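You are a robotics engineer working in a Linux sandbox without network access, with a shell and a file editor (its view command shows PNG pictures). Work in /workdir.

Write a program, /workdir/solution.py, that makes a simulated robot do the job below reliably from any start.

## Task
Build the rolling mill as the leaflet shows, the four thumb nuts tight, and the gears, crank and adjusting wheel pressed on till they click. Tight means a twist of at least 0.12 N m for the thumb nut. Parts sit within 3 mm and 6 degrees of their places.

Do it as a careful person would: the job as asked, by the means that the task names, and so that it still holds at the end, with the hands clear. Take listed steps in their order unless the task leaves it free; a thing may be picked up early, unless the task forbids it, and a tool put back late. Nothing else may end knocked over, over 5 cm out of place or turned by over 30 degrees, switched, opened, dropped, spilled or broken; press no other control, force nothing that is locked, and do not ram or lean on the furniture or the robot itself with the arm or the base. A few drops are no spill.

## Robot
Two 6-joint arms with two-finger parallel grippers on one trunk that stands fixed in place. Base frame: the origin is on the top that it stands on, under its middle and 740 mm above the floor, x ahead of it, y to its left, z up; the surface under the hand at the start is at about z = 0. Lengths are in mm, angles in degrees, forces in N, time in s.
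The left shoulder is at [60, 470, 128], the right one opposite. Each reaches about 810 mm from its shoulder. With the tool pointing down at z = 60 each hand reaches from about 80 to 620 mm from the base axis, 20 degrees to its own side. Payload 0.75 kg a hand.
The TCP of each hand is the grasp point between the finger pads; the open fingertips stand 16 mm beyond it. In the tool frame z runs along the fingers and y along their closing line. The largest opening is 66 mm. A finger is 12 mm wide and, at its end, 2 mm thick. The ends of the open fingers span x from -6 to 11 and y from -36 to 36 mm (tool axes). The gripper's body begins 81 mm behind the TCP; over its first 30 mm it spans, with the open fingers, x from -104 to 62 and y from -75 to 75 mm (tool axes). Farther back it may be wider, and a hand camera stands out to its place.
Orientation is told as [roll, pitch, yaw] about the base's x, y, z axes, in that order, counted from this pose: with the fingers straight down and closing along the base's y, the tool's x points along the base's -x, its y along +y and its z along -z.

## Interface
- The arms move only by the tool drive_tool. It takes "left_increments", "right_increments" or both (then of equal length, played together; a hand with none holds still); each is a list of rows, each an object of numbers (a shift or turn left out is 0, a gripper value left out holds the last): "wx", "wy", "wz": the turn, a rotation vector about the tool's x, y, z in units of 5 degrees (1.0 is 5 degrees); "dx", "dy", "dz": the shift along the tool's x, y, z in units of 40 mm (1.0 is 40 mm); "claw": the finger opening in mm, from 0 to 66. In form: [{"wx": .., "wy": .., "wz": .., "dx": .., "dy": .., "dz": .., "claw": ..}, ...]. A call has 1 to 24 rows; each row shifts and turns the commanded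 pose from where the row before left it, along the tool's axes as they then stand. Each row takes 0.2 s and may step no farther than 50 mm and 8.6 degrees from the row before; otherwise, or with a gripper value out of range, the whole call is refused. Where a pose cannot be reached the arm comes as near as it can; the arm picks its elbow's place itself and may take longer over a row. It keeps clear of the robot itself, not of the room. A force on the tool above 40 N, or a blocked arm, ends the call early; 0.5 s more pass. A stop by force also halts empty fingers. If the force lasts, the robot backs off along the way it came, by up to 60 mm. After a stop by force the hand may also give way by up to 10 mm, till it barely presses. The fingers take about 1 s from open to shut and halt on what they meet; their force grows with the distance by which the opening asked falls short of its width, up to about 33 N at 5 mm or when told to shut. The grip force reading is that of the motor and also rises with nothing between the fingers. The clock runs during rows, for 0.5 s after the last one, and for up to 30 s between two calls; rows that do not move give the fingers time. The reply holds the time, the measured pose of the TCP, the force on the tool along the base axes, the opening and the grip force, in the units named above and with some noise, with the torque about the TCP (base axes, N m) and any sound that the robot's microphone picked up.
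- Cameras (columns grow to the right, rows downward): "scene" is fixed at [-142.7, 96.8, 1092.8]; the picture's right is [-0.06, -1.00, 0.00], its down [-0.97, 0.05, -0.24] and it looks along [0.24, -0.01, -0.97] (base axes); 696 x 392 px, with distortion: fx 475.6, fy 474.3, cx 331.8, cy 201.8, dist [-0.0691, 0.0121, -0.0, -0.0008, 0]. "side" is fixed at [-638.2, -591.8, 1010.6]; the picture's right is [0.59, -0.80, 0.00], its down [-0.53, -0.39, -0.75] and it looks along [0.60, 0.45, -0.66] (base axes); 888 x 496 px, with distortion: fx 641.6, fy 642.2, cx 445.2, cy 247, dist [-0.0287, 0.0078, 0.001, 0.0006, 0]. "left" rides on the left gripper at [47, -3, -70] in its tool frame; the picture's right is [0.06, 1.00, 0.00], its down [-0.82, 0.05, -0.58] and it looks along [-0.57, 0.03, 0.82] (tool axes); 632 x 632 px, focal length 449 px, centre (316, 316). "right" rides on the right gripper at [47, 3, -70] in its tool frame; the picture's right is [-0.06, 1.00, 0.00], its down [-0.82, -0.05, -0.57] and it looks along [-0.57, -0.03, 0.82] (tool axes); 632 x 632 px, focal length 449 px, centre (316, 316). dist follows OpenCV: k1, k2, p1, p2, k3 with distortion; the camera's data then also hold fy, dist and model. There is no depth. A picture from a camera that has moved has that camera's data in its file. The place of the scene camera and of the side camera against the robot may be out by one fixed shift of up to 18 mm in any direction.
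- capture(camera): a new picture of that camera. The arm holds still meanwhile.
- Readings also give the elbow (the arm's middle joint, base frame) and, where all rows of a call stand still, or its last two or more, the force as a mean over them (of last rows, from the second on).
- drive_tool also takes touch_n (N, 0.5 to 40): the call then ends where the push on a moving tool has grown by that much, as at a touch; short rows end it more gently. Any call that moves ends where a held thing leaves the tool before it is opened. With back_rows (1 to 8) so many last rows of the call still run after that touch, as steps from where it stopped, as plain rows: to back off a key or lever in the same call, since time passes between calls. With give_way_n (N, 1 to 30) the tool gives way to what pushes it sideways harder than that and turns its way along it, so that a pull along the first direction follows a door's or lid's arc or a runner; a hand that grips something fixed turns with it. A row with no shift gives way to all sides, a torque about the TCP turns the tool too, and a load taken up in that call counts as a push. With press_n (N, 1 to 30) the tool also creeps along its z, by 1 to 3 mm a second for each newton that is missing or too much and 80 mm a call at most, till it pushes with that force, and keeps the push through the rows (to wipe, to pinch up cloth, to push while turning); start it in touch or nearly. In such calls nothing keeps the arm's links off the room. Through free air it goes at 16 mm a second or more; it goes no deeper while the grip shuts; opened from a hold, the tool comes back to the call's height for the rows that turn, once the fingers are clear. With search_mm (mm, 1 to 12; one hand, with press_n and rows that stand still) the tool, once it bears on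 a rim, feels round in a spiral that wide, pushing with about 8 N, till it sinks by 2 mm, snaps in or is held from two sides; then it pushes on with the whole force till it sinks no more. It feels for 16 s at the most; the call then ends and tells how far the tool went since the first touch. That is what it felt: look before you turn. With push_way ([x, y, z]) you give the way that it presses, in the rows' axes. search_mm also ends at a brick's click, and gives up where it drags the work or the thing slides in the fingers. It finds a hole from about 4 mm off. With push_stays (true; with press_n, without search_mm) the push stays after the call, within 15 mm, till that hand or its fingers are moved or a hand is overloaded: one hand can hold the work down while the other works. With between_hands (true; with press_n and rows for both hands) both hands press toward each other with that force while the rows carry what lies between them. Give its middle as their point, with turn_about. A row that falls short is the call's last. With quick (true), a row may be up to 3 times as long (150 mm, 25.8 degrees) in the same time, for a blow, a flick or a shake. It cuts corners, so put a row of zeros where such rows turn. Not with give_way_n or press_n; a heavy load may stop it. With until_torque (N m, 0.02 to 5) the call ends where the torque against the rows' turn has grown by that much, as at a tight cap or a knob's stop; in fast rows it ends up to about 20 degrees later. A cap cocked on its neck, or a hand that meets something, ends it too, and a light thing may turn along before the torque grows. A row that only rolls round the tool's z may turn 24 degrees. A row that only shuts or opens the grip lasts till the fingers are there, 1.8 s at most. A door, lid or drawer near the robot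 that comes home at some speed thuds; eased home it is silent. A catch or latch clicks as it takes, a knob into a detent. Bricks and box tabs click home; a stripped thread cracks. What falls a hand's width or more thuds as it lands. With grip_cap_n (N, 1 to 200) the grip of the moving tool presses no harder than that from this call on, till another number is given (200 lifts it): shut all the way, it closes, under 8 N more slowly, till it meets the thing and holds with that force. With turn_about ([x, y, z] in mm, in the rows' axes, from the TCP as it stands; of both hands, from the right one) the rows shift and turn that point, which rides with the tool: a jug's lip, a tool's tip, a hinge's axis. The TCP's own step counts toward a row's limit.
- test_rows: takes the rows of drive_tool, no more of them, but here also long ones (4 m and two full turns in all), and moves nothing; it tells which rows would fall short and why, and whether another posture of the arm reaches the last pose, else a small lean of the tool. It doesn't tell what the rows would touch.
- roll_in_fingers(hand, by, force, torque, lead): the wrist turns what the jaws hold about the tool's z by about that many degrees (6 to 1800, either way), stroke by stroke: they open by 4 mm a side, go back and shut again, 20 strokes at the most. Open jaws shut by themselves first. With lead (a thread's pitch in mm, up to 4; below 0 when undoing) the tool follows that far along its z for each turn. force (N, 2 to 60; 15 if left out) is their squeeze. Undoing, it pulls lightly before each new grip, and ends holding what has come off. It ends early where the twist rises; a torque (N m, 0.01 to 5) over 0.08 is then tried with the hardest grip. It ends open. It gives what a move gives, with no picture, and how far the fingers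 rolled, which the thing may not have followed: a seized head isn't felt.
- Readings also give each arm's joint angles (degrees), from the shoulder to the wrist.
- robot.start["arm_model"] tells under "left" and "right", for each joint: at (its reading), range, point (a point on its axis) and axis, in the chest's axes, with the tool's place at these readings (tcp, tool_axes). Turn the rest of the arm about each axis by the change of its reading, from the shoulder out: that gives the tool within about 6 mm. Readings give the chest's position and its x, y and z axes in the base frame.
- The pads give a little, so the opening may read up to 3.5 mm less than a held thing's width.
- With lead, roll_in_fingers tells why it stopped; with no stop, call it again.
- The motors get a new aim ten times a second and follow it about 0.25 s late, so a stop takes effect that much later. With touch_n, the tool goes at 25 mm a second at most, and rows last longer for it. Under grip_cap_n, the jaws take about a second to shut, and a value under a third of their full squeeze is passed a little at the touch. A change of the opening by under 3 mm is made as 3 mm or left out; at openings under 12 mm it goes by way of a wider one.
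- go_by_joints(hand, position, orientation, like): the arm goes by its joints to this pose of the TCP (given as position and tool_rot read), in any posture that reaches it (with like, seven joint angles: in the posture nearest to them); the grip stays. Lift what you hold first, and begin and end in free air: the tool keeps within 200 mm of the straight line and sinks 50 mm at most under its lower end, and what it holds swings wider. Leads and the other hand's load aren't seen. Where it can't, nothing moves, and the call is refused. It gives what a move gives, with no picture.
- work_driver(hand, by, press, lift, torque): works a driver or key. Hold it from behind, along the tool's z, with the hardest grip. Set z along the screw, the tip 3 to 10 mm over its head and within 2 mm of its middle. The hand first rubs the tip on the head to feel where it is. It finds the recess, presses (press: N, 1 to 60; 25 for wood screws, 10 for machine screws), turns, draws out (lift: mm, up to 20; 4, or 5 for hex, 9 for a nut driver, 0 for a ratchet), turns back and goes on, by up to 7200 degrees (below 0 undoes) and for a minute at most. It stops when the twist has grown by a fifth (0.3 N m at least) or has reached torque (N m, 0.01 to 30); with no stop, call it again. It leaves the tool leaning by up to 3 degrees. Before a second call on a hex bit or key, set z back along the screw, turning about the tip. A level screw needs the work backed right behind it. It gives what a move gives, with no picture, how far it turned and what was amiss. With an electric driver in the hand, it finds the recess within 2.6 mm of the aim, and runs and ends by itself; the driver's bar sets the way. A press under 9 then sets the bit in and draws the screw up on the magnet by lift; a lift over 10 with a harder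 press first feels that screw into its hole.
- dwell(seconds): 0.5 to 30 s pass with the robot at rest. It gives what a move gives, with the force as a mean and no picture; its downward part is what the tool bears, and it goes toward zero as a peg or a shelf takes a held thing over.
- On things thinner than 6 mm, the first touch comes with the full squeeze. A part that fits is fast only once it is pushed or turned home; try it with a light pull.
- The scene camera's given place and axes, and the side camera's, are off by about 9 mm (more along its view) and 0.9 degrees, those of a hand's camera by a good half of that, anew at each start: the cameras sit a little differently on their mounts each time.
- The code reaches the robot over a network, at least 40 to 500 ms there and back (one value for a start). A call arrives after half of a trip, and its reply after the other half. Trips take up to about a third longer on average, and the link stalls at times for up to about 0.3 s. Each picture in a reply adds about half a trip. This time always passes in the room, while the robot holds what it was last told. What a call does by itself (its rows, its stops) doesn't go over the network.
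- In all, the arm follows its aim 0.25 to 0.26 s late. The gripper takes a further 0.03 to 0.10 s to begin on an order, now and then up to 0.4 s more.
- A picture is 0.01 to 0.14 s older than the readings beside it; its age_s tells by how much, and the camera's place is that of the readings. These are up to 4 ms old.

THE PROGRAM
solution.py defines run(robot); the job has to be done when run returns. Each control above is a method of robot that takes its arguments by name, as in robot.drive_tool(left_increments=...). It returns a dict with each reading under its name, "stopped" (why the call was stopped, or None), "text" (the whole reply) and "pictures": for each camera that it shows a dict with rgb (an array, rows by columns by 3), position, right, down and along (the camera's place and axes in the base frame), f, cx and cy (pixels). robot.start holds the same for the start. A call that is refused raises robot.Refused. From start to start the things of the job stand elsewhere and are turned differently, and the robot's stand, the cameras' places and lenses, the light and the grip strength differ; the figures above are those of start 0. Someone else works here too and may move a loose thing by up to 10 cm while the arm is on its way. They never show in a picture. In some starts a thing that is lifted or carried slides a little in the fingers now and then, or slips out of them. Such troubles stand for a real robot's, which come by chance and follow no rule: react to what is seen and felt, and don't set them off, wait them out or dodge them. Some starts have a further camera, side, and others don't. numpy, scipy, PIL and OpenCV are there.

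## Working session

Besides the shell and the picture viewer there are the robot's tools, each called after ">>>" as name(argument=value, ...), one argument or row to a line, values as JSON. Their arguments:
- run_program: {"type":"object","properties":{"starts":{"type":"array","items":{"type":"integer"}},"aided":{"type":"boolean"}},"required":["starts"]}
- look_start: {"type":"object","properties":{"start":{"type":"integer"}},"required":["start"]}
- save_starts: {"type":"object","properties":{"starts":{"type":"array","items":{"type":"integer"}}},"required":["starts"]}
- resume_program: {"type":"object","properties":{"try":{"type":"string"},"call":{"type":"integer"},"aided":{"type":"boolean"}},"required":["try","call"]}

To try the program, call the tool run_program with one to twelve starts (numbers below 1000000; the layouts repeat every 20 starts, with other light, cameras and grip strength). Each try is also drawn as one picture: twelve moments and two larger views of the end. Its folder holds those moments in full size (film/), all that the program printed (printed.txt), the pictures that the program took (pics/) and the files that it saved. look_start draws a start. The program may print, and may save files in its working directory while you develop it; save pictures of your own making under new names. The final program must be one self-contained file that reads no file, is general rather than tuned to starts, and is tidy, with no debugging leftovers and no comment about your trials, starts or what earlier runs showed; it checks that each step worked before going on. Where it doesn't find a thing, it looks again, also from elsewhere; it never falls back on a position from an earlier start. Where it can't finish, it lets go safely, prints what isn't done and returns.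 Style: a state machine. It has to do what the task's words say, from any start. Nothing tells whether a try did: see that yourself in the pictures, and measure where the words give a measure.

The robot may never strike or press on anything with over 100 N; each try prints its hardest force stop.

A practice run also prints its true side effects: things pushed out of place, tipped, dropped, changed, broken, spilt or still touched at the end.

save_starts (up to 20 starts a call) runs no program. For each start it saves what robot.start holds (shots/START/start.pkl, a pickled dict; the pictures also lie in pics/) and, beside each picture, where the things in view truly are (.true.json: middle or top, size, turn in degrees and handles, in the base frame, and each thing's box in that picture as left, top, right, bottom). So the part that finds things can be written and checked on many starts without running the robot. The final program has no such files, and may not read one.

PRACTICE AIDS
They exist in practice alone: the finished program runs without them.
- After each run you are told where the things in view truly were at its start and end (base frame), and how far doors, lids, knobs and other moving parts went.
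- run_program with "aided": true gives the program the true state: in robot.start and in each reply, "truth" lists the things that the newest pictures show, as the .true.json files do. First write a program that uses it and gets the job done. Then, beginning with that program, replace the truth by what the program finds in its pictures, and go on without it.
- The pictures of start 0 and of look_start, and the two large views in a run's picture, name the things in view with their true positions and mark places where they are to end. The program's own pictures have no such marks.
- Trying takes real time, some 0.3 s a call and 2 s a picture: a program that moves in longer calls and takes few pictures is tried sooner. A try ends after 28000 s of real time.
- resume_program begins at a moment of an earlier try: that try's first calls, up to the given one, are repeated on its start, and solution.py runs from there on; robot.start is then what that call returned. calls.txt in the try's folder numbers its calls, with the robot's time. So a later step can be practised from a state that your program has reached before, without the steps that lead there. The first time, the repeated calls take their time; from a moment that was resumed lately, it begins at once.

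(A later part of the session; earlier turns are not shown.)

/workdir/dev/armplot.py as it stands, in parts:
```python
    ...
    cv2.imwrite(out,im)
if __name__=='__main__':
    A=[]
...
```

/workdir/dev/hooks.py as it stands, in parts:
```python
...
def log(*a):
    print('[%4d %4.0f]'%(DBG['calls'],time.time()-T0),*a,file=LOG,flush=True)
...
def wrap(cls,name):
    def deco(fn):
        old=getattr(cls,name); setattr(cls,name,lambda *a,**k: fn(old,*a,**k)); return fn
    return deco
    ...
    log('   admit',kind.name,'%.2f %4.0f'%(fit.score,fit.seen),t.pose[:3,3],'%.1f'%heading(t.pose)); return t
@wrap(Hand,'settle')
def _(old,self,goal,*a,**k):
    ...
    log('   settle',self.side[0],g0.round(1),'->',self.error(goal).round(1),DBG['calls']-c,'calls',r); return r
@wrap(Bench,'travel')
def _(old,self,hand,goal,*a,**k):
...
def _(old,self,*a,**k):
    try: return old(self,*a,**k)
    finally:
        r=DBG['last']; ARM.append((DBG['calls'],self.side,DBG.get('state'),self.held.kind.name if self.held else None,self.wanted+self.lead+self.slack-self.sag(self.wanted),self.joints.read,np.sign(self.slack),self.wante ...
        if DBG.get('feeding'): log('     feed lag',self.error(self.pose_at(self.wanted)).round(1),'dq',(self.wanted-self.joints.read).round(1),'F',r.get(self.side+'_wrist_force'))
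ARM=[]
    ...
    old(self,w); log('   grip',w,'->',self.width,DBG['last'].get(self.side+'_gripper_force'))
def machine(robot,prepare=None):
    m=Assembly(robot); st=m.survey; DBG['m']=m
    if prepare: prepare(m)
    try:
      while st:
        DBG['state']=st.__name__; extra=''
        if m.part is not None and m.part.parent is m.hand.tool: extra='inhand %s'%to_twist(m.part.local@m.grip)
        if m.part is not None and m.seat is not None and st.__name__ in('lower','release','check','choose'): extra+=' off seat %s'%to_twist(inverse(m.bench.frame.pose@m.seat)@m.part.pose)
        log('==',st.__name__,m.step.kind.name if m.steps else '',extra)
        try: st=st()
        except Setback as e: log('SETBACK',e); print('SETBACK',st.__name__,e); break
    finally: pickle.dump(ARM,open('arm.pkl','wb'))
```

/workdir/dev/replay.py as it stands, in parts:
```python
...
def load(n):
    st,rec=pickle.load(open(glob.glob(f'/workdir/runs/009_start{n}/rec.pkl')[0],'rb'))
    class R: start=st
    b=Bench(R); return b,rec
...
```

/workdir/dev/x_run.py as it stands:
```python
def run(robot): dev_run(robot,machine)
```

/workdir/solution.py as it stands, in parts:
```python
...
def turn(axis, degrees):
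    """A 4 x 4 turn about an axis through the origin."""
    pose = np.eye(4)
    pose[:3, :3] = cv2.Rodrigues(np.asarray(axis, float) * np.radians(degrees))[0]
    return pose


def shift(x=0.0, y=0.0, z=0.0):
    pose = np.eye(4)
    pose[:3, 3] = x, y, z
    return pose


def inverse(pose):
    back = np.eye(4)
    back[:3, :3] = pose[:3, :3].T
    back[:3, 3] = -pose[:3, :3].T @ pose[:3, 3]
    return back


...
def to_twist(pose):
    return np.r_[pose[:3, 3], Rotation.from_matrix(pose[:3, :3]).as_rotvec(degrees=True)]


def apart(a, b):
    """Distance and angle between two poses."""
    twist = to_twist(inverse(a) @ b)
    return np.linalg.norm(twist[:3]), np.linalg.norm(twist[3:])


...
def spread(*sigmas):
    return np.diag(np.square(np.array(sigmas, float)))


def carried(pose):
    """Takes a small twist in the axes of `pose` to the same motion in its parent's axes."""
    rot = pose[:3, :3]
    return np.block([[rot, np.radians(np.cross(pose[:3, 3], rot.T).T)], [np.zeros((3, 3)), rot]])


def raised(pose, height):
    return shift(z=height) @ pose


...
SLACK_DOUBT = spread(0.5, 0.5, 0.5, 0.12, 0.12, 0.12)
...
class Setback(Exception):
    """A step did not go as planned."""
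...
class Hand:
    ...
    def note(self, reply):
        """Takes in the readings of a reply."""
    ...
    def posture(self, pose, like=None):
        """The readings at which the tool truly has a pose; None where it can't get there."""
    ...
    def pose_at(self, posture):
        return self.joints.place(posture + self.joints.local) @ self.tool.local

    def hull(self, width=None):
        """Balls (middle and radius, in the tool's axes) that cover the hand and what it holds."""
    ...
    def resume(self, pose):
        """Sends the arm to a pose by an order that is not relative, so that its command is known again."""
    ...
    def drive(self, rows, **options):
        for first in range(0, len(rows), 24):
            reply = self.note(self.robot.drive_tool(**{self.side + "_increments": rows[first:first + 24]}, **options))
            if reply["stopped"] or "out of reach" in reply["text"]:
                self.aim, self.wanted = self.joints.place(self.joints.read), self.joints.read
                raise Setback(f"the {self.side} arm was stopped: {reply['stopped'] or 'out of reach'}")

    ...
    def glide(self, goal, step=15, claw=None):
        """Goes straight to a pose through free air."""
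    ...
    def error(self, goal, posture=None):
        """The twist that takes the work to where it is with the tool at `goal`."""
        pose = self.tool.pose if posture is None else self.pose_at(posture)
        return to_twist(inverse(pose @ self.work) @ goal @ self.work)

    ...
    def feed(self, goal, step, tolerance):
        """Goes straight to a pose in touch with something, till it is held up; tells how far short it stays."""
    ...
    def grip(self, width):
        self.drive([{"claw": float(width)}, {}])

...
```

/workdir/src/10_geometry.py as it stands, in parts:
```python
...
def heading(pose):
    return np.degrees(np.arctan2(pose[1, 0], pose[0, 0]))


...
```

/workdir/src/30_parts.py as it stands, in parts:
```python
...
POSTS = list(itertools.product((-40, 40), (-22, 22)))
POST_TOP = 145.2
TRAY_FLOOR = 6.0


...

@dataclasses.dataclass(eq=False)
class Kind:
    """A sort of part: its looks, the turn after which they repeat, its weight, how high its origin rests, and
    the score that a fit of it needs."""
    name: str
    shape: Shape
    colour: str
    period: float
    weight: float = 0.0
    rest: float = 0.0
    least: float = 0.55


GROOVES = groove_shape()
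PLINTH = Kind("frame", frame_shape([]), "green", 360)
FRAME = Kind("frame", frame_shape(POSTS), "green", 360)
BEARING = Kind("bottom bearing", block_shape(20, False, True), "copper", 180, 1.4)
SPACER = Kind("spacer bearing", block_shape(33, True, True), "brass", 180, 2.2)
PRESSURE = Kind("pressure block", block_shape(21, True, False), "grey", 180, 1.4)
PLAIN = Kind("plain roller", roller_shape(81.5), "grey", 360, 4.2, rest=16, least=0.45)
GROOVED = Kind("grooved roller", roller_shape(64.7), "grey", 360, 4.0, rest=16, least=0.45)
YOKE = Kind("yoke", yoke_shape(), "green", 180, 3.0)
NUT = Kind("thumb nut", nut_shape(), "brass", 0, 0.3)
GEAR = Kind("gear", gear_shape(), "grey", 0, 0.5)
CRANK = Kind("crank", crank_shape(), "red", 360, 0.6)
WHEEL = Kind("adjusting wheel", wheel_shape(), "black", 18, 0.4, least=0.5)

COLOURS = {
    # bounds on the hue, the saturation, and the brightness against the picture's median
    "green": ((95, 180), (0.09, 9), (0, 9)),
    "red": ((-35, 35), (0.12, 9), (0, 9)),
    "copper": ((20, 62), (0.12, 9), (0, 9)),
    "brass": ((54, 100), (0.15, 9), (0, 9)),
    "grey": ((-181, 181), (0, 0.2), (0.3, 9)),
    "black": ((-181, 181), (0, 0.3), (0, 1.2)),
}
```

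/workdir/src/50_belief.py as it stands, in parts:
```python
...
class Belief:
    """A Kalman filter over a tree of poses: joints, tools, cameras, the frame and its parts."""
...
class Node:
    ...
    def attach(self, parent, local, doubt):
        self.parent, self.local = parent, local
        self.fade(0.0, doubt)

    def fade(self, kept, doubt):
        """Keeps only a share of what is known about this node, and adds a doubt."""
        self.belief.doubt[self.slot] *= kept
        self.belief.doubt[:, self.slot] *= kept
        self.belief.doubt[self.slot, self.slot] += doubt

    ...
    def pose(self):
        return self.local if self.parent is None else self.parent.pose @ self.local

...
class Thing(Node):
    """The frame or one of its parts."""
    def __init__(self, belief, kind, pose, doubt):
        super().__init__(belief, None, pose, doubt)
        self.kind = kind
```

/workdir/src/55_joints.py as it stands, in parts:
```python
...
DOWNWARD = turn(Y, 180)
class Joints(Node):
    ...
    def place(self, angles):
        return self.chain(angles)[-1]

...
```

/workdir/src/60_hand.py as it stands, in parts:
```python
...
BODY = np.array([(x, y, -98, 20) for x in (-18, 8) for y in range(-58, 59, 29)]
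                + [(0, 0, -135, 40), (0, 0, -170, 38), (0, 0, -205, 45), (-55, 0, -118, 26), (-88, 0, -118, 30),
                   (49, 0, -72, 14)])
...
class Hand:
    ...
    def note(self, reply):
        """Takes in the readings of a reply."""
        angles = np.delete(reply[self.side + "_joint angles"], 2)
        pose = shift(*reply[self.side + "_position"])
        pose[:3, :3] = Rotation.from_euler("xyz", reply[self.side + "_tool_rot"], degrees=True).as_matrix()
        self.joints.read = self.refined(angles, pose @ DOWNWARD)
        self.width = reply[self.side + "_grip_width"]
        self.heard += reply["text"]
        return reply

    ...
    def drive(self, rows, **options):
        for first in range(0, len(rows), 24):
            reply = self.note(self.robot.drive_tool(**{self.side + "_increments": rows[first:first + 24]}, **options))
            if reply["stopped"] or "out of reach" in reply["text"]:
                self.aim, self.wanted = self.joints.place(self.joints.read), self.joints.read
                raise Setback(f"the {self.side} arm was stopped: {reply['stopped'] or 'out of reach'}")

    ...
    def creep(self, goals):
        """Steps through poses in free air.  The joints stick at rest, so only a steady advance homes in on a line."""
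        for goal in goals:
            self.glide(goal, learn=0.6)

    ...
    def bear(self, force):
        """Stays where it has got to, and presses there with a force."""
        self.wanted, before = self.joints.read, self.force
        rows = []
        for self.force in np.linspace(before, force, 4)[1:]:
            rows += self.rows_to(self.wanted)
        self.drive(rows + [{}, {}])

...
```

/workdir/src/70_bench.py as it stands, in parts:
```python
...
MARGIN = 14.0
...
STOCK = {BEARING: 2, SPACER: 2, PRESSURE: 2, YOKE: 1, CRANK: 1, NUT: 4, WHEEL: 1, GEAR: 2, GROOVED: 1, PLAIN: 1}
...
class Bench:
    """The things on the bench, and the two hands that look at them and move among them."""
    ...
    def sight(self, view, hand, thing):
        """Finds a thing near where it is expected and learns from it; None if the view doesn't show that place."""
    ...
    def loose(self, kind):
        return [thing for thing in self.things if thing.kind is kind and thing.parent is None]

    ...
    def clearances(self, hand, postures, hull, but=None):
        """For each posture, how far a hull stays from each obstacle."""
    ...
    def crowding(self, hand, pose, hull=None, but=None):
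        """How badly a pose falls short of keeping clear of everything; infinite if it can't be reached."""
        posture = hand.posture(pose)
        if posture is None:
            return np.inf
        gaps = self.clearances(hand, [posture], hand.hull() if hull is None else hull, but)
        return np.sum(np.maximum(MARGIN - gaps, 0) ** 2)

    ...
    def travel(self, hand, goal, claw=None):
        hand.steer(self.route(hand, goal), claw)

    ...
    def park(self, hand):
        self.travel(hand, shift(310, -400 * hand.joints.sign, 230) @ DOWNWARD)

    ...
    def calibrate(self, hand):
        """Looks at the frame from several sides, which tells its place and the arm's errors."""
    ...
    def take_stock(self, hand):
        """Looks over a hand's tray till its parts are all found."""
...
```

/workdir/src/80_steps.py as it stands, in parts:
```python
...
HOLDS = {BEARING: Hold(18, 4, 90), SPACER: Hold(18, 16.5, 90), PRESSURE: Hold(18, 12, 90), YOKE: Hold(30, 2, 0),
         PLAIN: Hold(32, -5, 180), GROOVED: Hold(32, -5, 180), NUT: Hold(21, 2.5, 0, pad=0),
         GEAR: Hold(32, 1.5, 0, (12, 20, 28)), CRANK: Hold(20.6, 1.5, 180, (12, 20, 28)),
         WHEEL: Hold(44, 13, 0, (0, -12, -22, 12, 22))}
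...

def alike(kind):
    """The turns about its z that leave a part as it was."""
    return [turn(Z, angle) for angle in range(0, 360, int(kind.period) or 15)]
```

View /workdir/pics/leaf.png

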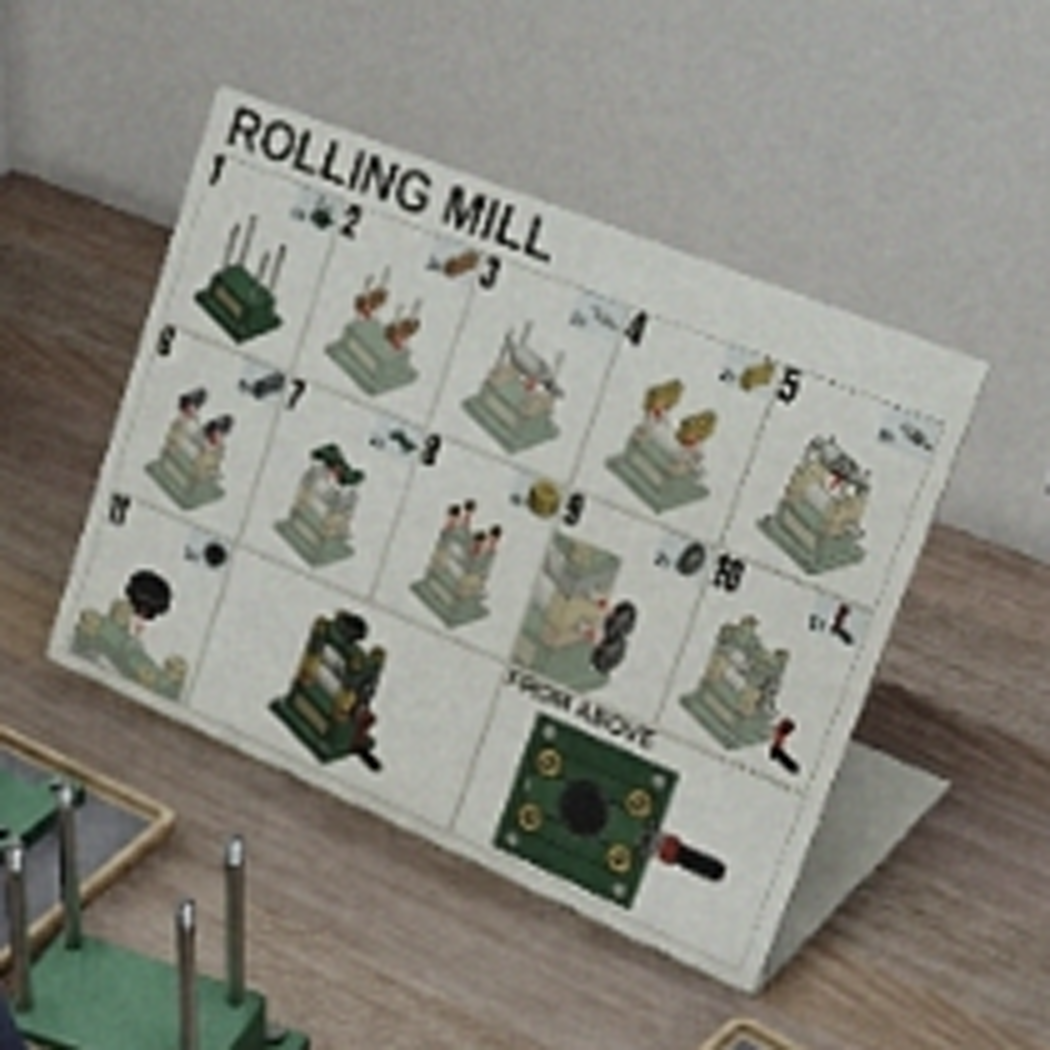

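```bash
cd /workdir; python3 - <<'EOF'
p='src/80_steps.py'; s=open(p).read()
a=s.index("@dataclasses.dataclass(eq=False)\nclass Step"); b=s.index("def alike")
s=s[:a]+'''@dataclasses.dataclass(eq=False)
class Step:
    """A part goes along its own -z to a seat in the frame's axes, where it is laid, screwed, pressed or handed over.

    It is guided over the last `stroke` of that way, is clear of everything at `reach`, and is let
    go `early` where the fingers have no room to go on.
    """
    kind: Kind
    side: str
    seat: np.ndarray
    stroke: float
    reach: float
    early: float = 0.0
    manner: str = "lay"


def over_posts(kind, x, level, early=0.0):
    return Step(kind, "left", shift(x, 0, level), POST_TOP - level, POST_TOP - level, early)


def into_bearings(kind, level):
    return Step(kind, "right", shift(z=level), 16, POST_TOP + 16 - level)


def onto_thread(x, y):
    return Step(NUT, "right" if x > 0 else "left", shift(x, y, YOKE_TOP), POST_TOP - YOKE_TOP, 16, manner="screw")


def onto_shaft(kind, start, tip, level):
    return Step(kind, "right", shift(start, 0, level) @ turn(Y, 90), tip - start, tip - start, manner="press")


def handover(side):
    """Rests a nut on the yoke, where both hands reach it."""
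    return Step(NUT, side, shift(25, 0, YOKE_TOP), 0, 22, manner="rest")


def leaflet():
    return [over_posts(BEARING, 40, 50), over_posts(BEARING, -40, 50), into_bearings(PLAIN, 70),
            over_posts(SPACER, 40, 70, 1.0), over_posts(SPACER, -40, 70, 1.0), into_bearings(GROOVED, 103),
            over_posts(PRESSURE, 40, 103, 4.5), over_posts(PRESSURE, -40, 103, 4.5), over_posts(YOKE, 0, 124),
            *(onto_thread(x, y) for x, y in POSTS),
            onto_shaft(GEAR, 51, 81.5, 70), onto_shaft(GEAR, 51, 64.7, 103), onto_shaft(CRANK, 65, 81.5, 70),
            Step(WHEEL, "right", shift(z=144), 12, 12, manner="press")]


'''+s[b:]
open(p,'w').write(s)
p='src/30_parts.py'; s=open(p).read()
s=s.replace("POST_TOP = 145.2\n","POST_TOP = 145.2\nYOKE_TOP = 135.7\n"); open(p,'w').write(s)
p='src/50_belief.py'; s=open(p).read()
s=s.replace("        self.kind = kind\n","        self.kind = kind\n        self.built_in = False\n"); open(p,'w').write(s)
p='src/70_bench.py'; s=open(p).read()
s=s.replace("thing.kind is kind and thing.parent is None]","thing.kind is kind and not thing.built_in]"); open(p,'w').write(s)
EOF
cat > src/90_machine.py <<'EOF'
# ---------------------------------------------------------------- the state machine

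HELD_DOUBT = spread(1.5, 1.0, 1.5, 1.5, 3.0, 1.5)
SEATED_DOUBT = spread(0.5, 0.5, 1.5, 0.7, 0.7, 0.7)


class Assembly:
    """Takes the leaflet's steps in order.  Each state is a method that returns the next one."""

    def __init__(self, robot):
        self.bench = Bench(robot)
        self.steps = leaflet()
        self.hand = self.part = self.grip = self.seat = None

    @property
    def step(self):
        return self.steps[0]

    def survey(self):
        bench, (left, right) = self.bench, self.bench.hands.values()
        for hand in (left, right):
            hand.resume(raised(hand.tool.pose, 20))
        for hand, other in ((right, left), (left, right)):
            bench.park(other)
            bench.calibrate(hand)
            bench.take_stock(hand)
        self.hand = left
        return self.choose

    def awkwardness(self, hand, poses, width, but=None):
        """How crowded some poses of a hand are, and how far they twist its wrist."""
        cost = sum(self.bench.crowding(hand, pose, hand.hull(width), but) for pose in poses)
        return cost if np.isinf(cost) else cost + np.sum((hand.posture(poses[0])[[3, 5]] / 40) ** 2)

    def best_seat(self, hand, grip):
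        """Of the step's equal seats, the one that suits a grip best, and its awkwardness."""
        step, options = self.step, []
        for spin in alike(step.kind):
            poses = [self.bench.frame.pose @ step.seat @ spin @ shift(z=height) @ grip for height in (step.early, step.reach + 6)]
            if step.manner == "screw":
                poses += [poses[0] @ turn(Z, angle) for angle in (-90, -45, 45, 90)]
            options.append((self.awkwardness(hand, poses, HOLDS[step.kind].width + 8, self.part), step.seat @ spin))
        return min(options, key=lambda option: option[0])

    def best_pick(self, hand):
        """The loose part of the step's kind that suits a hand best, and the grip on it; None if it reaches none."""
        hold, options = HOLDS[self.step.kind], []
        for upright in hold.grips():
            grips, at_seat = [spin @ upright for spin in alike(self.step.kind)], self.best_seat(hand, upright)[0]
            for part in self.bench.loose(self.step.kind):
                costs = [self.awkwardness(hand, [part.pose @ grip], hold.width + 14, part) for grip in grips]
                options.append((min(costs) + at_seat, part, grips[np.argmin(costs)]))
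        cost, *pick = min(options, key=lambda option: option[0], default=(np.inf,))
        return None if np.isinf(cost) else pick

    def choose(self):
        """Picks the part for the next step and the way to grip it."""
        if not self.steps:
            return self.finish
        hand = self.bench.hands[self.step.side]
        pick = self.best_pick(hand)
        if pick is None and self.step.manner == "screw":
            self.steps.insert(0, handover("right" if hand.side == "left" else "left"))
            return self.choose
        if pick is None:
            raise Setback(f"there is no {self.step.kind.name} within reach")
        if hand is not self.hand:
            self.bench.park(self.hand)
        self.hand, (self.part, self.grip) = hand, pick
        return self.reach

    def before_grip(self, height):
        return raised(self.part.pose @ self.grip, height)

    def reach(self):
        """Brings the open fingers down round the part, looking again on the way."""
        bench, hand, part = self.bench, self.hand, self.part
        heights = [height for height in (70, 55, 45) if hand.posture(self.before_grip(height)) is not None] + [35]
        bench.travel(hand, self.before_grip(heights[0]), claw=66)
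        part.fade(1.0, spread(2, 2, 0, 0, 0, 3))
        if not bench.sight(bench.view(hand), hand, part):
            raise Setback(f"the {part.kind.name} is not where it was")
        hand.glide(self.before_grip(32), claw=HOLDS[part.kind].width + 14)
        hand.creep([self.before_grip(24)])
        if not bench.sight(bench.view(hand), hand, part):
            raise Setback(f"the {part.kind.name} is not where it was")
        hand.creep([self.before_grip(height) for height in (16, 9, 4, 0)])
        return self.grasp

    def grasp(self):
        """Shuts the fingers on the part, lifts it, and sees how it lies in them."""
        bench, hand, part = self.bench, self.hand, self.part
        hand.grip(0)
        if not -5 < hand.width - HOLDS[part.kind].width < 2.5:
            raise Setback(f"the fingers did not close on the {part.kind.name}")
        part.attach(hand.tool, inverse(self.grip), carried(self.grip) @ HELD_DOUBT @ carried(self.grip).T)
        hand.held = part
        hand.glide(raised(hand.tool.pose, 35))
        hand.tool.fade(0.7, 0.5 * SLACK_DOUBT)
        if not bench.sight(bench.view(hand), hand, part):
            raise Setback(f"the {part.kind.name} is not seen in the fingers")
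        return self.carry

    def before_seat(self, height):
        """The tool's pose that holds the part so far short of its seat."""
        return self.bench.frame.pose @ self.seat @ shift(z=height) @ inverse(self.part.local)

    def off_seat(self):
        """Where the part is, in its seat's axes."""
        return to_twist(inverse(self.bench.frame.pose @ self.seat) @ self.part.pose)

    @property
    def way(self):
        return -(self.bench.frame.pose @ self.seat)[:3, 2]

    def carry(self):
        bench, hand = self.bench, self.hand
        self.seat = self.best_seat(hand, inverse(self.part.local))[1]
        poses = [self.before_seat(self.step.reach + spare) for spare in (28, 22, 16, 11, 6)]
        bench.travel(hand, next((pose for pose in poses if hand.posture(pose) is not None), poses[-1]))
        return self.align

    def watch(self):
        """A new look at the held part and at the mill."""
        bench, hand = self.bench, self.hand
        view = bench.view(hand)
        self.part.fade(1.0, 0.05 * carried(self.grip) @ HELD_DOUBT @ carried(self.grip).T)
        if not bench.sight(view, hand, self.part):
            raise Setback(f"the {self.part.kind.name} is not seen in the fingers")
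        bench.sight(view, hand, bench.frame)
        for thing in bench.things:
            if thing.built_in:
                bench.sight(view, hand, thing)

    def align(self):
        """Lines the part up as it advances to just before its guide."""
        hand, stroke = self.hand, self.step.stroke
        for _ in range(4):
            for gaps in ((78, 56, 36, 22, 16, 12), (9, 6, 3.5, 1.2)):
                self.watch()
                hand.creep([self.before_seat(stroke + gap) for gap in gaps if stroke + gap < self.off_seat()[2] - 1])
            if np.hypot(*self.off_seat()[:2]) < 1.1:
                break
            hand.glide(self.before_seat(stroke + 20), step=8)
        return self.insert

    def insert(self):
        """Slides the part along its guide to its seat."""
        hand, step = self.hand, self.step
        end = step.stroke - 6 if step.manner == "screw" else step.early or -2.5
        heights = [step.stroke - 1.5, step.stroke - 4, *np.arange(step.stroke - 9, end, -12)]
        hand.feed([self.before_seat(height) for height in heights if height > end + 1] + [self.before_seat(end)], self.way)
        self.watch()
        if step.manner == "screw":
            return self.screw
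        if step.manner == "press" and self.off_seat()[2] < step.stroke - 3:
            return self.press
        if self.off_seat()[2] > step.early + 4:
            raise Setback(f"the {step.kind.name} does not go down")
        return self.release

    def screw(self):
        hand = self.hand
        hand.bear(3 * self.way)
        for _ in range(3):
            reply = hand.note(hand.robot.roll_in_fingers(hand=hand.side, by=1800, force=15, torque=0.2, lead=1.25))
            log(reply["text"][-600:], self.off_seat())
            if "1800" not in reply["text"]:
                break
        hand.held = None
        self.part.attach(self.bench.frame, self.seat, SEATED_DOUBT)
        hand.drive([{"dz": -0.4}, {"dz": -0.4}, {}])
        hand.resume(raised(hand.tool.pose, 5))
        return self.check

    def press(self):
        hand = self.hand
        for force in (8, 14, 20, 26, 31):
            hand.bear(force * self.way)
            log("   press", force, self.off_seat(), DBG["last"][hand.side + "_wrist_force"])
            if "click" in hand.heard:
                break
        hand.heard = ""
        self.watch()
        return self.release

    def release(self):
        hand, part = self.hand, self.part
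        away = self.before_seat(self.step.reach + 8)
        hand.bear(np.zeros(3))
        hand.grip(HOLDS[part.kind].width + 10)
        hand.held = None
        part.attach(self.bench.frame, self.seat, SEATED_DOUBT)
        hand.glide(away)
        hand.tool.fade(0.7, 0.5 * SLACK_DOUBT)
        return self.check

    def check(self):
        bench, hand, part = self.bench, self.hand, self.part
        hand.grip(66)
        view = bench.view(hand)
        bench.sight(view, hand, bench.frame)
        if not bench.sight(view, hand, part) or apart(part.local, self.seat)[0] > 2.5:
            raise Setback(f"the {part.kind.name} is not on its seat")
        part.built_in = self.steps.pop(0).manner != "rest"
        return self.choose

    def finish(self):
        self.bench.park(self.hand)
EOF
python3 - <<'EOF'
p='/workdir/dev/hooks.py'; s=open(p).read()
a=s.index("@wrap(Hand,'settle')"); b=s.index("@wrap(Bench,'travel')")
s=s[:a]+'''@wrap(Hand,'creep')
def _(old,self,goals,*a,**k):
    r=old(self,goals,*a,**k)
    if goals:
        w=np.eye(4) if self.held is None else self.held.local
        log('   creep',self.side[0],len(goals),'off',to_twist(inverse(goals[-1]@w)@self.tool.pose@w).round(1))
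    return r
'''+s[b:]
s=s.replace("self.error(self.pose_at(self.wanted)).round(1)","to_twist(inverse(self.pose_at(self.wanted)@self.held.local)@self.tool.pose@self.held.local).round(1) if self.held else ''")
a=s.index("def machine(")
s=s[:a]+'''import io, sys, types, base64, zlib
def _shared():
    d={n:v for n,v in globals().items() if isinstance(v,(Kind,type))}
    return d
def save_state(m,name):
    ids={id(v):n for n,v in _shared().items() if isinstance(v,Kind)}
    objs=[]; index={}
    class P(pickle.Pickler):
        def persistent_id(s,o):
            if id(o) in ids: return ('g',ids[id(o)])
            if isinstance(o,Spy): return ('robot',)
            if isinstance(o,(Assembly,Bench,Belief,Node,Hand,Step)):
                if id(o) not in index: index[id(o)]=len(objs); objs.append(o)
                return ('o',index[id(o)],type(o).__name__)
    blobs=[]; index[id(m)]=0; objs.append(m)
    while len(blobs)<len(objs):
        f=io.BytesIO(); P(f).dump({k:v for k,v in vars(objs[len(blobs)]).items() if k not in('fixtures','heard')}); blobs.append(f.getvalue())
    open('s%04d_%s.bin'%(DBG['calls'],name),'wb').write(zlib.compress(pickle.dumps((name,blobs))))
def load_state(robot,data):
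    name,blobs=pickle.loads(zlib.decompress(base64.b64decode(data))); fresh=Assembly(robot); objs={0:fresh}
    class U(pickle.Unpickler):
        def persistent_load(s,p):
            if p[0]=='g': return globals()[p[1]]
            if p[0]=='robot': return robot
            if p[1] not in objs: c=globals()[p[2]]; objs[p[1]]=c.__new__(c)
            return objs[p[1]]
    like={Bench:dict(vars(fresh.bench)),Hand:dict(vars(fresh.bench.hands['left'])),Thing:dict(vars(Thing(Belief(),NUT,np.eye(4),np.eye(6))))}
    for i,b in enumerate(blobs):
        d=U(io.BytesIO(b)).load(); vars(objs[i]).update({**like.get(type(objs[i]),{}),**d})
    new=leaflet(); rest=[s for s in fresh.steps if s.manner=='rest']; n=len(fresh.steps)-len(rest)
    fresh.steps=[handover(s.side) for s in rest]+new[len(new)-n:]
    return fresh,getattr(fresh,name)
def machine(robot,prepare=None):
    if 'STATE' in globals(): m,st=load_state(robot,STATE); DBG['calls']=STATE_CALL
    else: m=Assembly(robot); st=m.survey
    DBG['m']=m
    if prepare: st=prepare(m) or st
    try:
      while st:
        DBG['state']=st.__name__; extra=''
        if st.__name__ in('choose','carry','insert','screw','press'): save_state(m,st.__name__)
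        if m.part is not None and m.part.parent is m.hand.tool: extra='inhand %s'%to_twist(m.part.local@m.grip)
        if m.part is not None and m.seat is not None and st.__name__ in('insert','screw','press','release','choose'): extra+=' off seat %s'%m.off_seat()
        log('==',st.__name__,m.step.kind.name if m.steps else '',extra)
        try: st=st()
        except Setback as e: log('SETBACK',e); print('SETBACK',st.__name__,e); break
    finally: pickle.dump(ARM,open('arm.pkl','wb'))
'''
open(p,'w').write(s)
EOF
cat > dev/build.py <<'EOF'
"""build.py [dev files...] [runs/X/sNNNN_state.bin]: src/* (+ dev hooks) -> solution.py"""
import glob,sys,base64,os
s=''.join(open(f).read().rstrip()+'\n\n\n' for f in sorted(glob.glob('/workdir/src/*.py')))
for f in sys.argv[1:]:
    if f.endswith('.bin'): s+='STATE=%r\nSTATE_CALL=%d\n'%(base64.b64encode(open(f,'rb').read()),int(os.path.basename(f)[1:5]))
    else: s+=open('/workdir/dev/'+f).read()+'\n\n'
open('/workdir/solution.py','w').write(s.rstrip()+'\n')
print(len(s.splitlines()),'lines')
EOF
python3 dev/build.py hooks.py x_run.py; cat dev/base.py; python3 -m pyflakes solution.py 2>/dev/null | head
```

```text
1584 lines
import dataclasses, functools, itertools, pickle, sys, time, os
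import cv2, numpy as np
from scipy.spatial.transform import Rotation
np.set_printoptions(precision=2,suppress=True,linewidth=170)
def src(*names):
    import glob
    for n in names:
        f=glob.glob(f'/workdir/src/{n}_*.py')[0]; exec(compile(open(f).read(),f,'exec'),globals())
exec(open('/workdir/dev/show.py').read())
def overlay(v,items,s=3,margin=14,size=None,flip=True):
    """crop around the shapes, with edge points drawn"""
    U=[];Tr=[]
    for sh,T in items:
        P,A,rows=v.visible(sh,T)
        if len(P)==0: continue
        px,n,_,_=v.linearise(T,P,A); o,t=v.match(px,n,sh.table[rows,13],.8); U.append(px);Tr.append(t)
    if not U: return np.zeros((50,50,3),np.uint8)
    U=np.vstack(U);Tr=np.concatenate(Tr)
    lo=np.maximum(U.min(0)-margin,0).astype(int);hi=np.minimum(U.max(0)+margin,v.size).astype(int)
    if size: s=size/(hi-lo).max()
    im=gam(cv2.resize(v.rgb[lo[1]:hi[1],lo[0]:hi[0]],None,fx=s,fy=s,interpolation=cv2.INTER_CUBIC))
    for u,t in zip(U,Tr):
        q=(u-lo+.5)*s-.5; cv2.circle(im,(int(q[0]*8),int(q[1]*8)),6,(0,255,0) if t>.5 else (255,0,255),-1,cv2.LINE_8,3)
    return im[::-1,::-1].copy() if flip else im
```

```bash
cd /workdir; python3 -c "
import json,glob
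seen={}
for f in sorted(glob.glob('shots/0/pics/*.true.json')):
    d=json.load(open(f)); print(f, type(d), len(d))
d=json.load(open('shots/0/pics/000_scene.true.json'))
for t in (d if isinstance(d,list) else d['things']): print(t)
" | cut -c1-260
```

```text
shots/0/pics/000_left.true.json <class 'dict'> 2
shots/0/pics/000_right.true.json <class 'dict'> 2
shots/0/pics/000_scene.true.json <class 'dict'> 2
shots/0/pics/000_side.true.json <class 'dict'> 2
{'name': 'mill frame', 'centre': [129.0, 60.0, 73.0], 'size': [124.0, 110.0, 145.0], 'yaw': -80.0, 'tilt': 0, 'foot_top_z': [0.0, 145.0], 'box': [313, 155, 375, 217]}
{'name': 'bottom bearing', 'centre': [68.0, 297.0, 16.0], 'size': [18.0, 60.0, 20.0], 'yaw': -90.0, 'tilt': 0, 'foot_top_z': [6.0, 26.0], 'box': [236, 204, 245, 232]}
{'name': 'bottom bearing', 'centre': [153.0, 297.0, 16.0], 'size': [18.0, 60.0, 20.0], 'yaw': -90.0, 'tilt': 0, 'foot_top_z': [6.0, 26.0], 'box': [236, 168, 245, 195]}
{'name': 'spacer bearing', 'centre': [68.0, 245.0, 23.0], 'size': [18.0, 60.0, 33.0], 'yaw': -90.0, 'tilt': 0, 'foot_top_z': [6.0, 39.0], 'box': [258, 202, 268, 231]}
{'name': 'spacer bearing', 'centre': [153.0, 245.0, 23.0], 'size': [18.0, 60.0, 33.0], 'yaw': -90.0, 'tilt': 0, 'foot_top_z': [6.0, 39.0], 'box': [258, 165, 267, 194]}
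{'name': 'pressure block', 'centre': [67.0, 193.0, 17.0], 'size': [18.0, 60.0, 21.0], 'yaw': -90.0, 'tilt': 0, 'foot_top_z': [6.0, 27.0], 'box': [281, 202, 291, 230]}
{'name': 'pressure block', 'centre': [152.0, 193.0, 17.0], 'size': [18.0, 60.0, 21.0], 'yaw': -90.0, 'tilt': 0, 'foot_top_z': [6.0, 27.0], 'box': [281, 166, 290, 194]}
{'name': 'plain roller', 'centre': [210.0, -248.0, 22.0], 'size': [32.0, 32.0, 134.0], 'yaw': -5.0, 'tilt': 90, 'foot_top_z': [5.0, 39.0], 'box': [444, 140, 502, 156]}
{'name': 'grooved roller', 'centre': [276.0, -246.0, 22.0], 'size': [32.0, 32.0, 117.0], 'yaw': -5.0, 'tilt': 90, 'foot_top_z': [5.0, 39.0], 'box': [444, 114, 493, 129]}
{'name': 'yoke', 'centre': [234.0, 244.0, 22.0], 'size': [98.0, 60.0, 32.0], 'yaw': -90.0, 'tilt': 0, 'foot_top_z': [6.0, 38.0], 'box': [242, 135, 285, 161]}
{'name': 'thumb nut', 'centre': [36.0, -149.0, 13.0], 'size': [21.0, 21.0, 14.0], 'yaw': -95.0, 'tilt': 0, 'foot_top_z': [6.0, 20.0], 'box': [432, 218, 443, 229]}
{'name': 'thumb nut', 'centre': [31.0, -201.0, 13.0], 'size': [21.0, 21.0, 14.0], 'yaw': -95.0, 'tilt': 0, 'foot_top_z': [6.0, 20.0], 'box': [455, 219, 465, 230]}
{'name': 'thumb nut', 'centre': [26.0, -252.0, 13.0], 'size': [21.0, 21.0, 14.0], 'yaw': -95.0, 'tilt': 0, 'foot_top_z': [6.0, 20.0], 'box': [477, 221, 489, 231]}
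{'name': 'thumb nut', 'centre': [21.0, -304.0, 13.0], 'size': [21.0, 21.0, 14.0], 'yaw': -95.0, 'tilt': 0, 'foot_top_z': [6.0, 20.0], 'box': [500, 222, 511, 231]}
{'name': 'gear', 'centre': [151.0, -163.0, 13.0], 'size': [32.0, 32.0, 14.0], 'yaw': -95.0, 'tilt': 0, 'foot_top_z': [6.0, 20.0], 'box': [431, 168, 447, 183]}
{'name': 'gear', 'centre': [145.0, -229.0, 13.0], 'size': [32.0, 32.0, 14.0], 'yaw': -95.0, 'tilt': 0, 'foot_top_z': [6.0, 20.0], 'box': [459, 169, 475, 184]}
```

```bash
cd /workdir; python3 -c "
import json,glob
for n in range(20):
    seen={}
    for f in sorted(glob.glob(f'shots/{n}/pics/*.true.json')):
        for t in json.load(open(f))['things']: seen[(t['name'],tuple(t['centre']))]=t
    print(n,len(seen),[(t['name'][:5],t['centre'][:2],t['yaw'],t['size']) for t in seen.values() if t['name'] in('crank','adjusting wheel') or 'crank' in t['name'] or 'wheel' in t['name']], sorted(set(t['name'] for t in seen.values())) if n==1 else '')
" | cut -c1-300; grep -h admit runs/010_start20/log.txt; tail -30 runs/010_start20/printed.txt | cut -c1-300
```

```text
0 16 [] 
1 16 [] ['bottom bearing', 'gear', 'grooved roller', 'mill frame', 'plain roller', 'pressure block', 'spacer bearing', 'thumb nut', 'yoke']
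2 16 [] 
3 16 [] 
4 16 [] 
5 16 [] 
6 16 [] 
7 16 [] 
8 16 [] 
9 16 [] 
10 16 [] 
11 16 [] 
12 16 [] 
13 16 [] 
14 16 [] 
15 16 [] 
16 16 [] 
17 16 [] 
18 16 [] 
19 16 [] 
[   5   24]    admit frame 0.76 2230 [131.41  56.11  -0.  ] -82.1
[  12   91]    admit gear 0.80  480 [ 146.35 -232.82    5.81] -0.1
[  12   91]    admit gear 0.78  485 [ 154.1  -167.36    5.9 ] 0.0
[  12   91]    admit crank 0.75  550 [  91.14 -174.46    5.95] -96.5
[  12   91]    admit thumb nut 0.78  344 [  22.08 -305.47    6.12] -0.1
[  12   91]    admit thumb nut 0.76  341 [  39.64 -151.23    6.15] -0.0
[  12   91]    admit thumb nut 0.74  335 [  33.64 -202.64    6.17] -0.1
[  12   91]    admit thumb nut 0.74  336 [  27.77 -254.05    6.16] -0.5
[  12   91]    admit adjusting wheel 0.68  609 [ 134.52 -304.26    6.17] 11.5
[  12   91]    admit plain roller 0.67  623 [ 213.06 -238.97   21.91] -96.2
[  12   91]    admit grooved roller 0.63  558 [ 277.59 -246.3    22.06] -96.4
[  26  201]    admit spacer bearing 0.81  665 [ 70.47 243.37   6.36] -90.8
[  26  201]    admit yoke 0.73 1235 [235.85 241.03   6.17] -91.0
[  26  201]    admit spacer bearing 0.78  630 [155.4  242.09   6.35] -90.8
[  26  201]    admit bottom bearing 0.75  616 [ 71.68 295.22   6.26] -90.9
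[  26  201]    admit bottom bearing 0.74  579 [156.61 294.12   6.27] -90.6
[  26  201]    admit pressure block 0.70  570 [ 69.84 191.26   6.11] -90.9
[  26  201]    admit pressure block 0.70  533 [154.77 189.71   5.98] -91.3
SETBACK lower the plain roller does not go down
real 620 s, 208 calls
```

```bash
cd /workdir; cat > dev/mock.py <<'EOF'
"""dry run on a kinematic mock: reach, clearance and code errors on all layouts"""
import glob,json,sys,time
exec(''.join(open(f).read()+'\n\n' for f in sorted(glob.glob('/workdir/src/*.py'))))
np.set_printoptions(precision=1,suppress=True,linewidth=200)
import pickle
DBG={'last':{'left_wrist_force':0,'right_wrist_force':0}}
def log(*a): pass
NAMES={k.name:k for k in STOCK}
def layout(n):
    seen={}
    for f in sorted(glob.glob(f'/workdir/shots/{n}/pics/*.true.json')):
        for t in json.load(open(f))['things']: seen[(t['name'],tuple(t['centre']))]=t
    out=[]; gears=[]
    for t in seen.values():
        x,y,_=t['centre']
        if t['name']=='mill frame': out.append((FRAME,shift(x,y,0)@turn(Z,t['yaw'])))
        else:
            k=NAMES[t['name']]; yaw=t['yaw']
            if k in(PLAIN,GROOVED): yaw=(yaw%90)-180 if (yaw%90)>45 else (yaw%90)-90; T=shift(x,y,22)@turn(Z,yaw)@shift(-15 if k is PLAIN else -6)
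            else: T=shift(x,y,6)@turn(Z,yaw)
            out.append((k,T))
            if k is GEAR: gears.append(T)
    g=max(gears,key=lambda T:T[1,3]); ref=inverse(shift(154.1,-167.4,6)@turn(Z,-96.5))
    out+=[(CRANK,g@ref@shift(91.1,-174.5,6)@turn(Z,-96.5)),(WHEEL,g@ref@shift(134.5,-304.3,6))]
    return out
class Robot:
    Refused=type('Refused',(Exception,),{})
    def __init__(s,n): s.start=pickle.load(open(f'/workdir/shots/{n}/start.pkl','rb')); s.n=0
    def reply(s,text=''):
        s.n+=1; r={'stopped':None,'text':text+' click'}
        for side,h in s.m.bench.hands.items():
            q=h.wanted; T=h.joints.place(q)
            r[side+'_joint angles']=np.insert(q,2,0); r[side+'_position']=T[:3,3]; r[side+'_tool_rot']=Rotation.from_matrix((T@DOWNWARD)[:3,:3]).as_euler('xyz',degrees=True)
            r[side+'_grip_width']=s.w.get(side,66)
        return r
    w={}
    def drive_tool(s,**k):
        for side in('left','right'):
            for row in k.get(side+'_increments',[]):
                if 'claw' in row: s.w[side]=row['claw'] or HOLDS[s.m.part.kind].width
        return s.reply()
    def go_by_joints(s,**k): return s.reply()
    def roll_in_fingers(s,**k): return s.reply('the twist rose tight')
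Bench.view=lambda s,h,shot=None:None
Bench.sight=lambda s,*a,**k:True
old_route=Bench.route
def route(s,hand,goal):
    p=old_route(s,hand,goal); c=s.clearances(hand,p,hand.hull()); e=s.clearances(hand,[hand.wanted,p[-1]],hand.hull()).min(0)
    short=np.minimum(e-1,MARGIN)-c.min(0)
    if short.max()>1: NOTES.append('route %s %s col%d gap %.0f'%(M.state,M.step.kind.name[:6] if M.steps else '',short.argmax(),c.min(0)[short.argmax()]))
    return p
Bench.route=route
if __name__=='__main__':
  verbose='-v' in sys.argv
  for n in [int(a) for a in sys.argv[1:] if a!='-v'] or range(20):
    r=Robot(n); M=r.m=Assembly(r); b=M.bench; NOTES=[]; t0=time.time(); M.state='park'
    for k,T in layout(n): b.things.append(Thing(b.belief,k,T,np.eye(6)))
    b.frame=[t for t in b.things if t.kind is FRAME][0]
    for h in b.hands.values(): b.park(h)
    M.hand=b.hands['left']; st=M.choose; minq3=180
    while st:
        M.state=st.__name__; h=M.hand; minq3=min(minq3,h.wanted[2])
        if M.state in('grasp','release','screw'):
            c=b.clearances(h,[h.wanted],h.hull(HOLDS[M.part.kind].width+(14 if M.state=='grasp' else 10))[:len(BODY)+24],M.part)[0]
            c[1]+=6
            if verbose: print(' ',M.state,M.step.kind.name,h.side,'q',h.wanted.round(0),'gap %.1f col %d'%(c.min(),c.argmin()),'body %.0f'%b.clearances(h,[h.wanted],BODY)[0].min())
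            elif c.min()<1: NOTES.append('%s %s gap %.1f col%d'%(M.state,M.step.kind.name[:6],c.min(),c.argmin()))
        try: st=st()
        except Setback as e: NOTES.append('SETBACK %s %s %s'%(M.state,M.step.kind.name,e)); break
    print(n,b.frame.pose[:2,3],'%.0f'%heading(b.frame.pose),'calls',r.n,'q3 %.0f'%minq3,'%.0fs'%(time.time()-t0),NOTES,flush=True)
EOF
python3 dev/mock.py 0 -v
```

```text
  grasp bottom bearing left q [ 61. -15. 148.  -0.  46.  61.] gap 8.4 col 1 body 60
  release bottom bearing left q [80. 24. 87. -0. 69. 90.] gap 1.4 col 5 body 2
  grasp bottom bearing left q [ 86. -20. 153.  -0.  47.  86.] gap 8.4 col 1 body 35
  release bottom bearing left q [ 81.  10. 108.  -0.  61. -89.] gap 1.4 col 5 body 2
  grasp plain roller right q [ 58.  -1. 131.   0.  49. -27.] gap 15.4 col 1 body 56
  release plain roller right q [ 83.  40.  57.   0.  83. -17.] gap 6.1 col 5 body 6
  grasp spacer bearing left q [ 67.  -8. 139.  -0.  50.  67.] gap 20.3 col 10 body 59
  release spacer bearing left q [80. 22. 84. -0. 74. 90.] gap 0.5 col 11 body 24
  grasp spacer bearing left q [ 87. -12. 142.  -0.  50.  87.] gap 20.3 col 9 body 61
  release spacer bearing left q [ 81.   7. 105.   0.  68. -89.] gap 0.5 col 11 body 20
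  grasp grooved roller right q [ 47.   5. 124.   0.  51. -38.] gap 15.4 col 1 body 25
  release grooved roller right q [ 83.  40.  52.   0.  88. -17.] gap 13.3 col 5 body 26
  grasp pressure block left q [ 88.  -2. 133.  -0.  49.  88.] gap 16.4 col 1 body 17
  release pressure block left q [80. 20. 80. -0. 80. 90.] gap -0.5 col 12 body 38
  grasp pressure block left q [  72.    0.  130.    0.   50. -108.] gap 10.2 col 5 body 10
  release pressure block left q [ 81.   5. 101.  -0.  74. -89.] gap -0.5 col 12 body 20
  grasp yoke left q [ 53.   1. 131.   0.  48. -37.] gap 6.4 col 1 body 38
  release yoke left q [80. 13. 90.  0. 77.  0.] gap 11.2 col 13 body 21
  grasp thumb nut right q [ 99. -10. 144.  -0.  46.  -1.] gap 6.9 col 1 body 48
  release thumb nut right q [82. 32. 57.  0. 91. 57.] gap -1.3 col 14 body 36
  grasp thumb nut left q [80. 17. 81. -0. 82.  0.] gap 2.5 col 14 body 20
  screw thumb nut left q [84.  5. 98. -0. 78. 79.] gap 7.2 col 14 body 35
  grasp thumb nut right q [103. -20. 153.   0.  47.   3.] gap 6.9 col 1 body 35
  release thumb nut right q [82. 32. 57.  0. 91. 57.] gap -1.3 col 14 body 36
  grasp thumb nut left q [80. 17. 81. -0. 82.  0.] gap 2.5 col 14 body 20
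  screw thumb nut left q [77.  5. 98.  0. 78. -3.] gap 4.7 col 14 body 57
  grasp thumb nut right q [ 96.  -2. 135.  -0.  47. -19.] gap 6.9 col 1 body 41
  screw thumb nut right q [84. 27. 65.  0. 88. 29.] gap 4.9 col 14 body 16
  grasp thumb nut right q [ 94.   7. 124.  -0.  50.  24.] gap 6.9 col 1 body 18
  screw thumb nut right q [79. 31. 59.  0. 90. 24.] gap 4.7 col 14 body 57
  grasp gear right q [ 73.  14. 114.   1.  64.   3.] gap 5.1 col 1 body 40
  release gear right q [ 65.  22. 131. -45. -58.  34.] gap -1.1 col 7 body 24
  grasp gear right q [ 70.   5. 128.   0.  59.   0.] gap 5.1 col 1 body 50
  release gear right q [ 65.  16. 131. -48. -54.  40.] gap -1.1 col 10 body 51
  grasp crank right q [ 85.  11. 118.  -0.  62.  -0.] gap 5.1 col 1 body 21
  release crank right q [ 66.  20. 135. -40. -58.  16.] gap 2.6 col 19 body 24
  grasp adjusting wheel right q [ 66. -19. 149.   0.  49.  -7.] gap 17.4 col 1 body 46
  release adjusting wheel right q [ 83.  41.  38.  -0. 101.   1.] gap 15.4 col 15 body 35
0 [129.  60.] -80 calls 526 q3 22 31s ['route carry spacer col2 gap 8', 'route carry thumb  col2 gap -28', 'route carry thumb  col2 gap -31', 'route carry thumb  col2 gap -30', 'route reach thumb  col2 gap -31', 'route carry thumb  col2 gap -21']
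```

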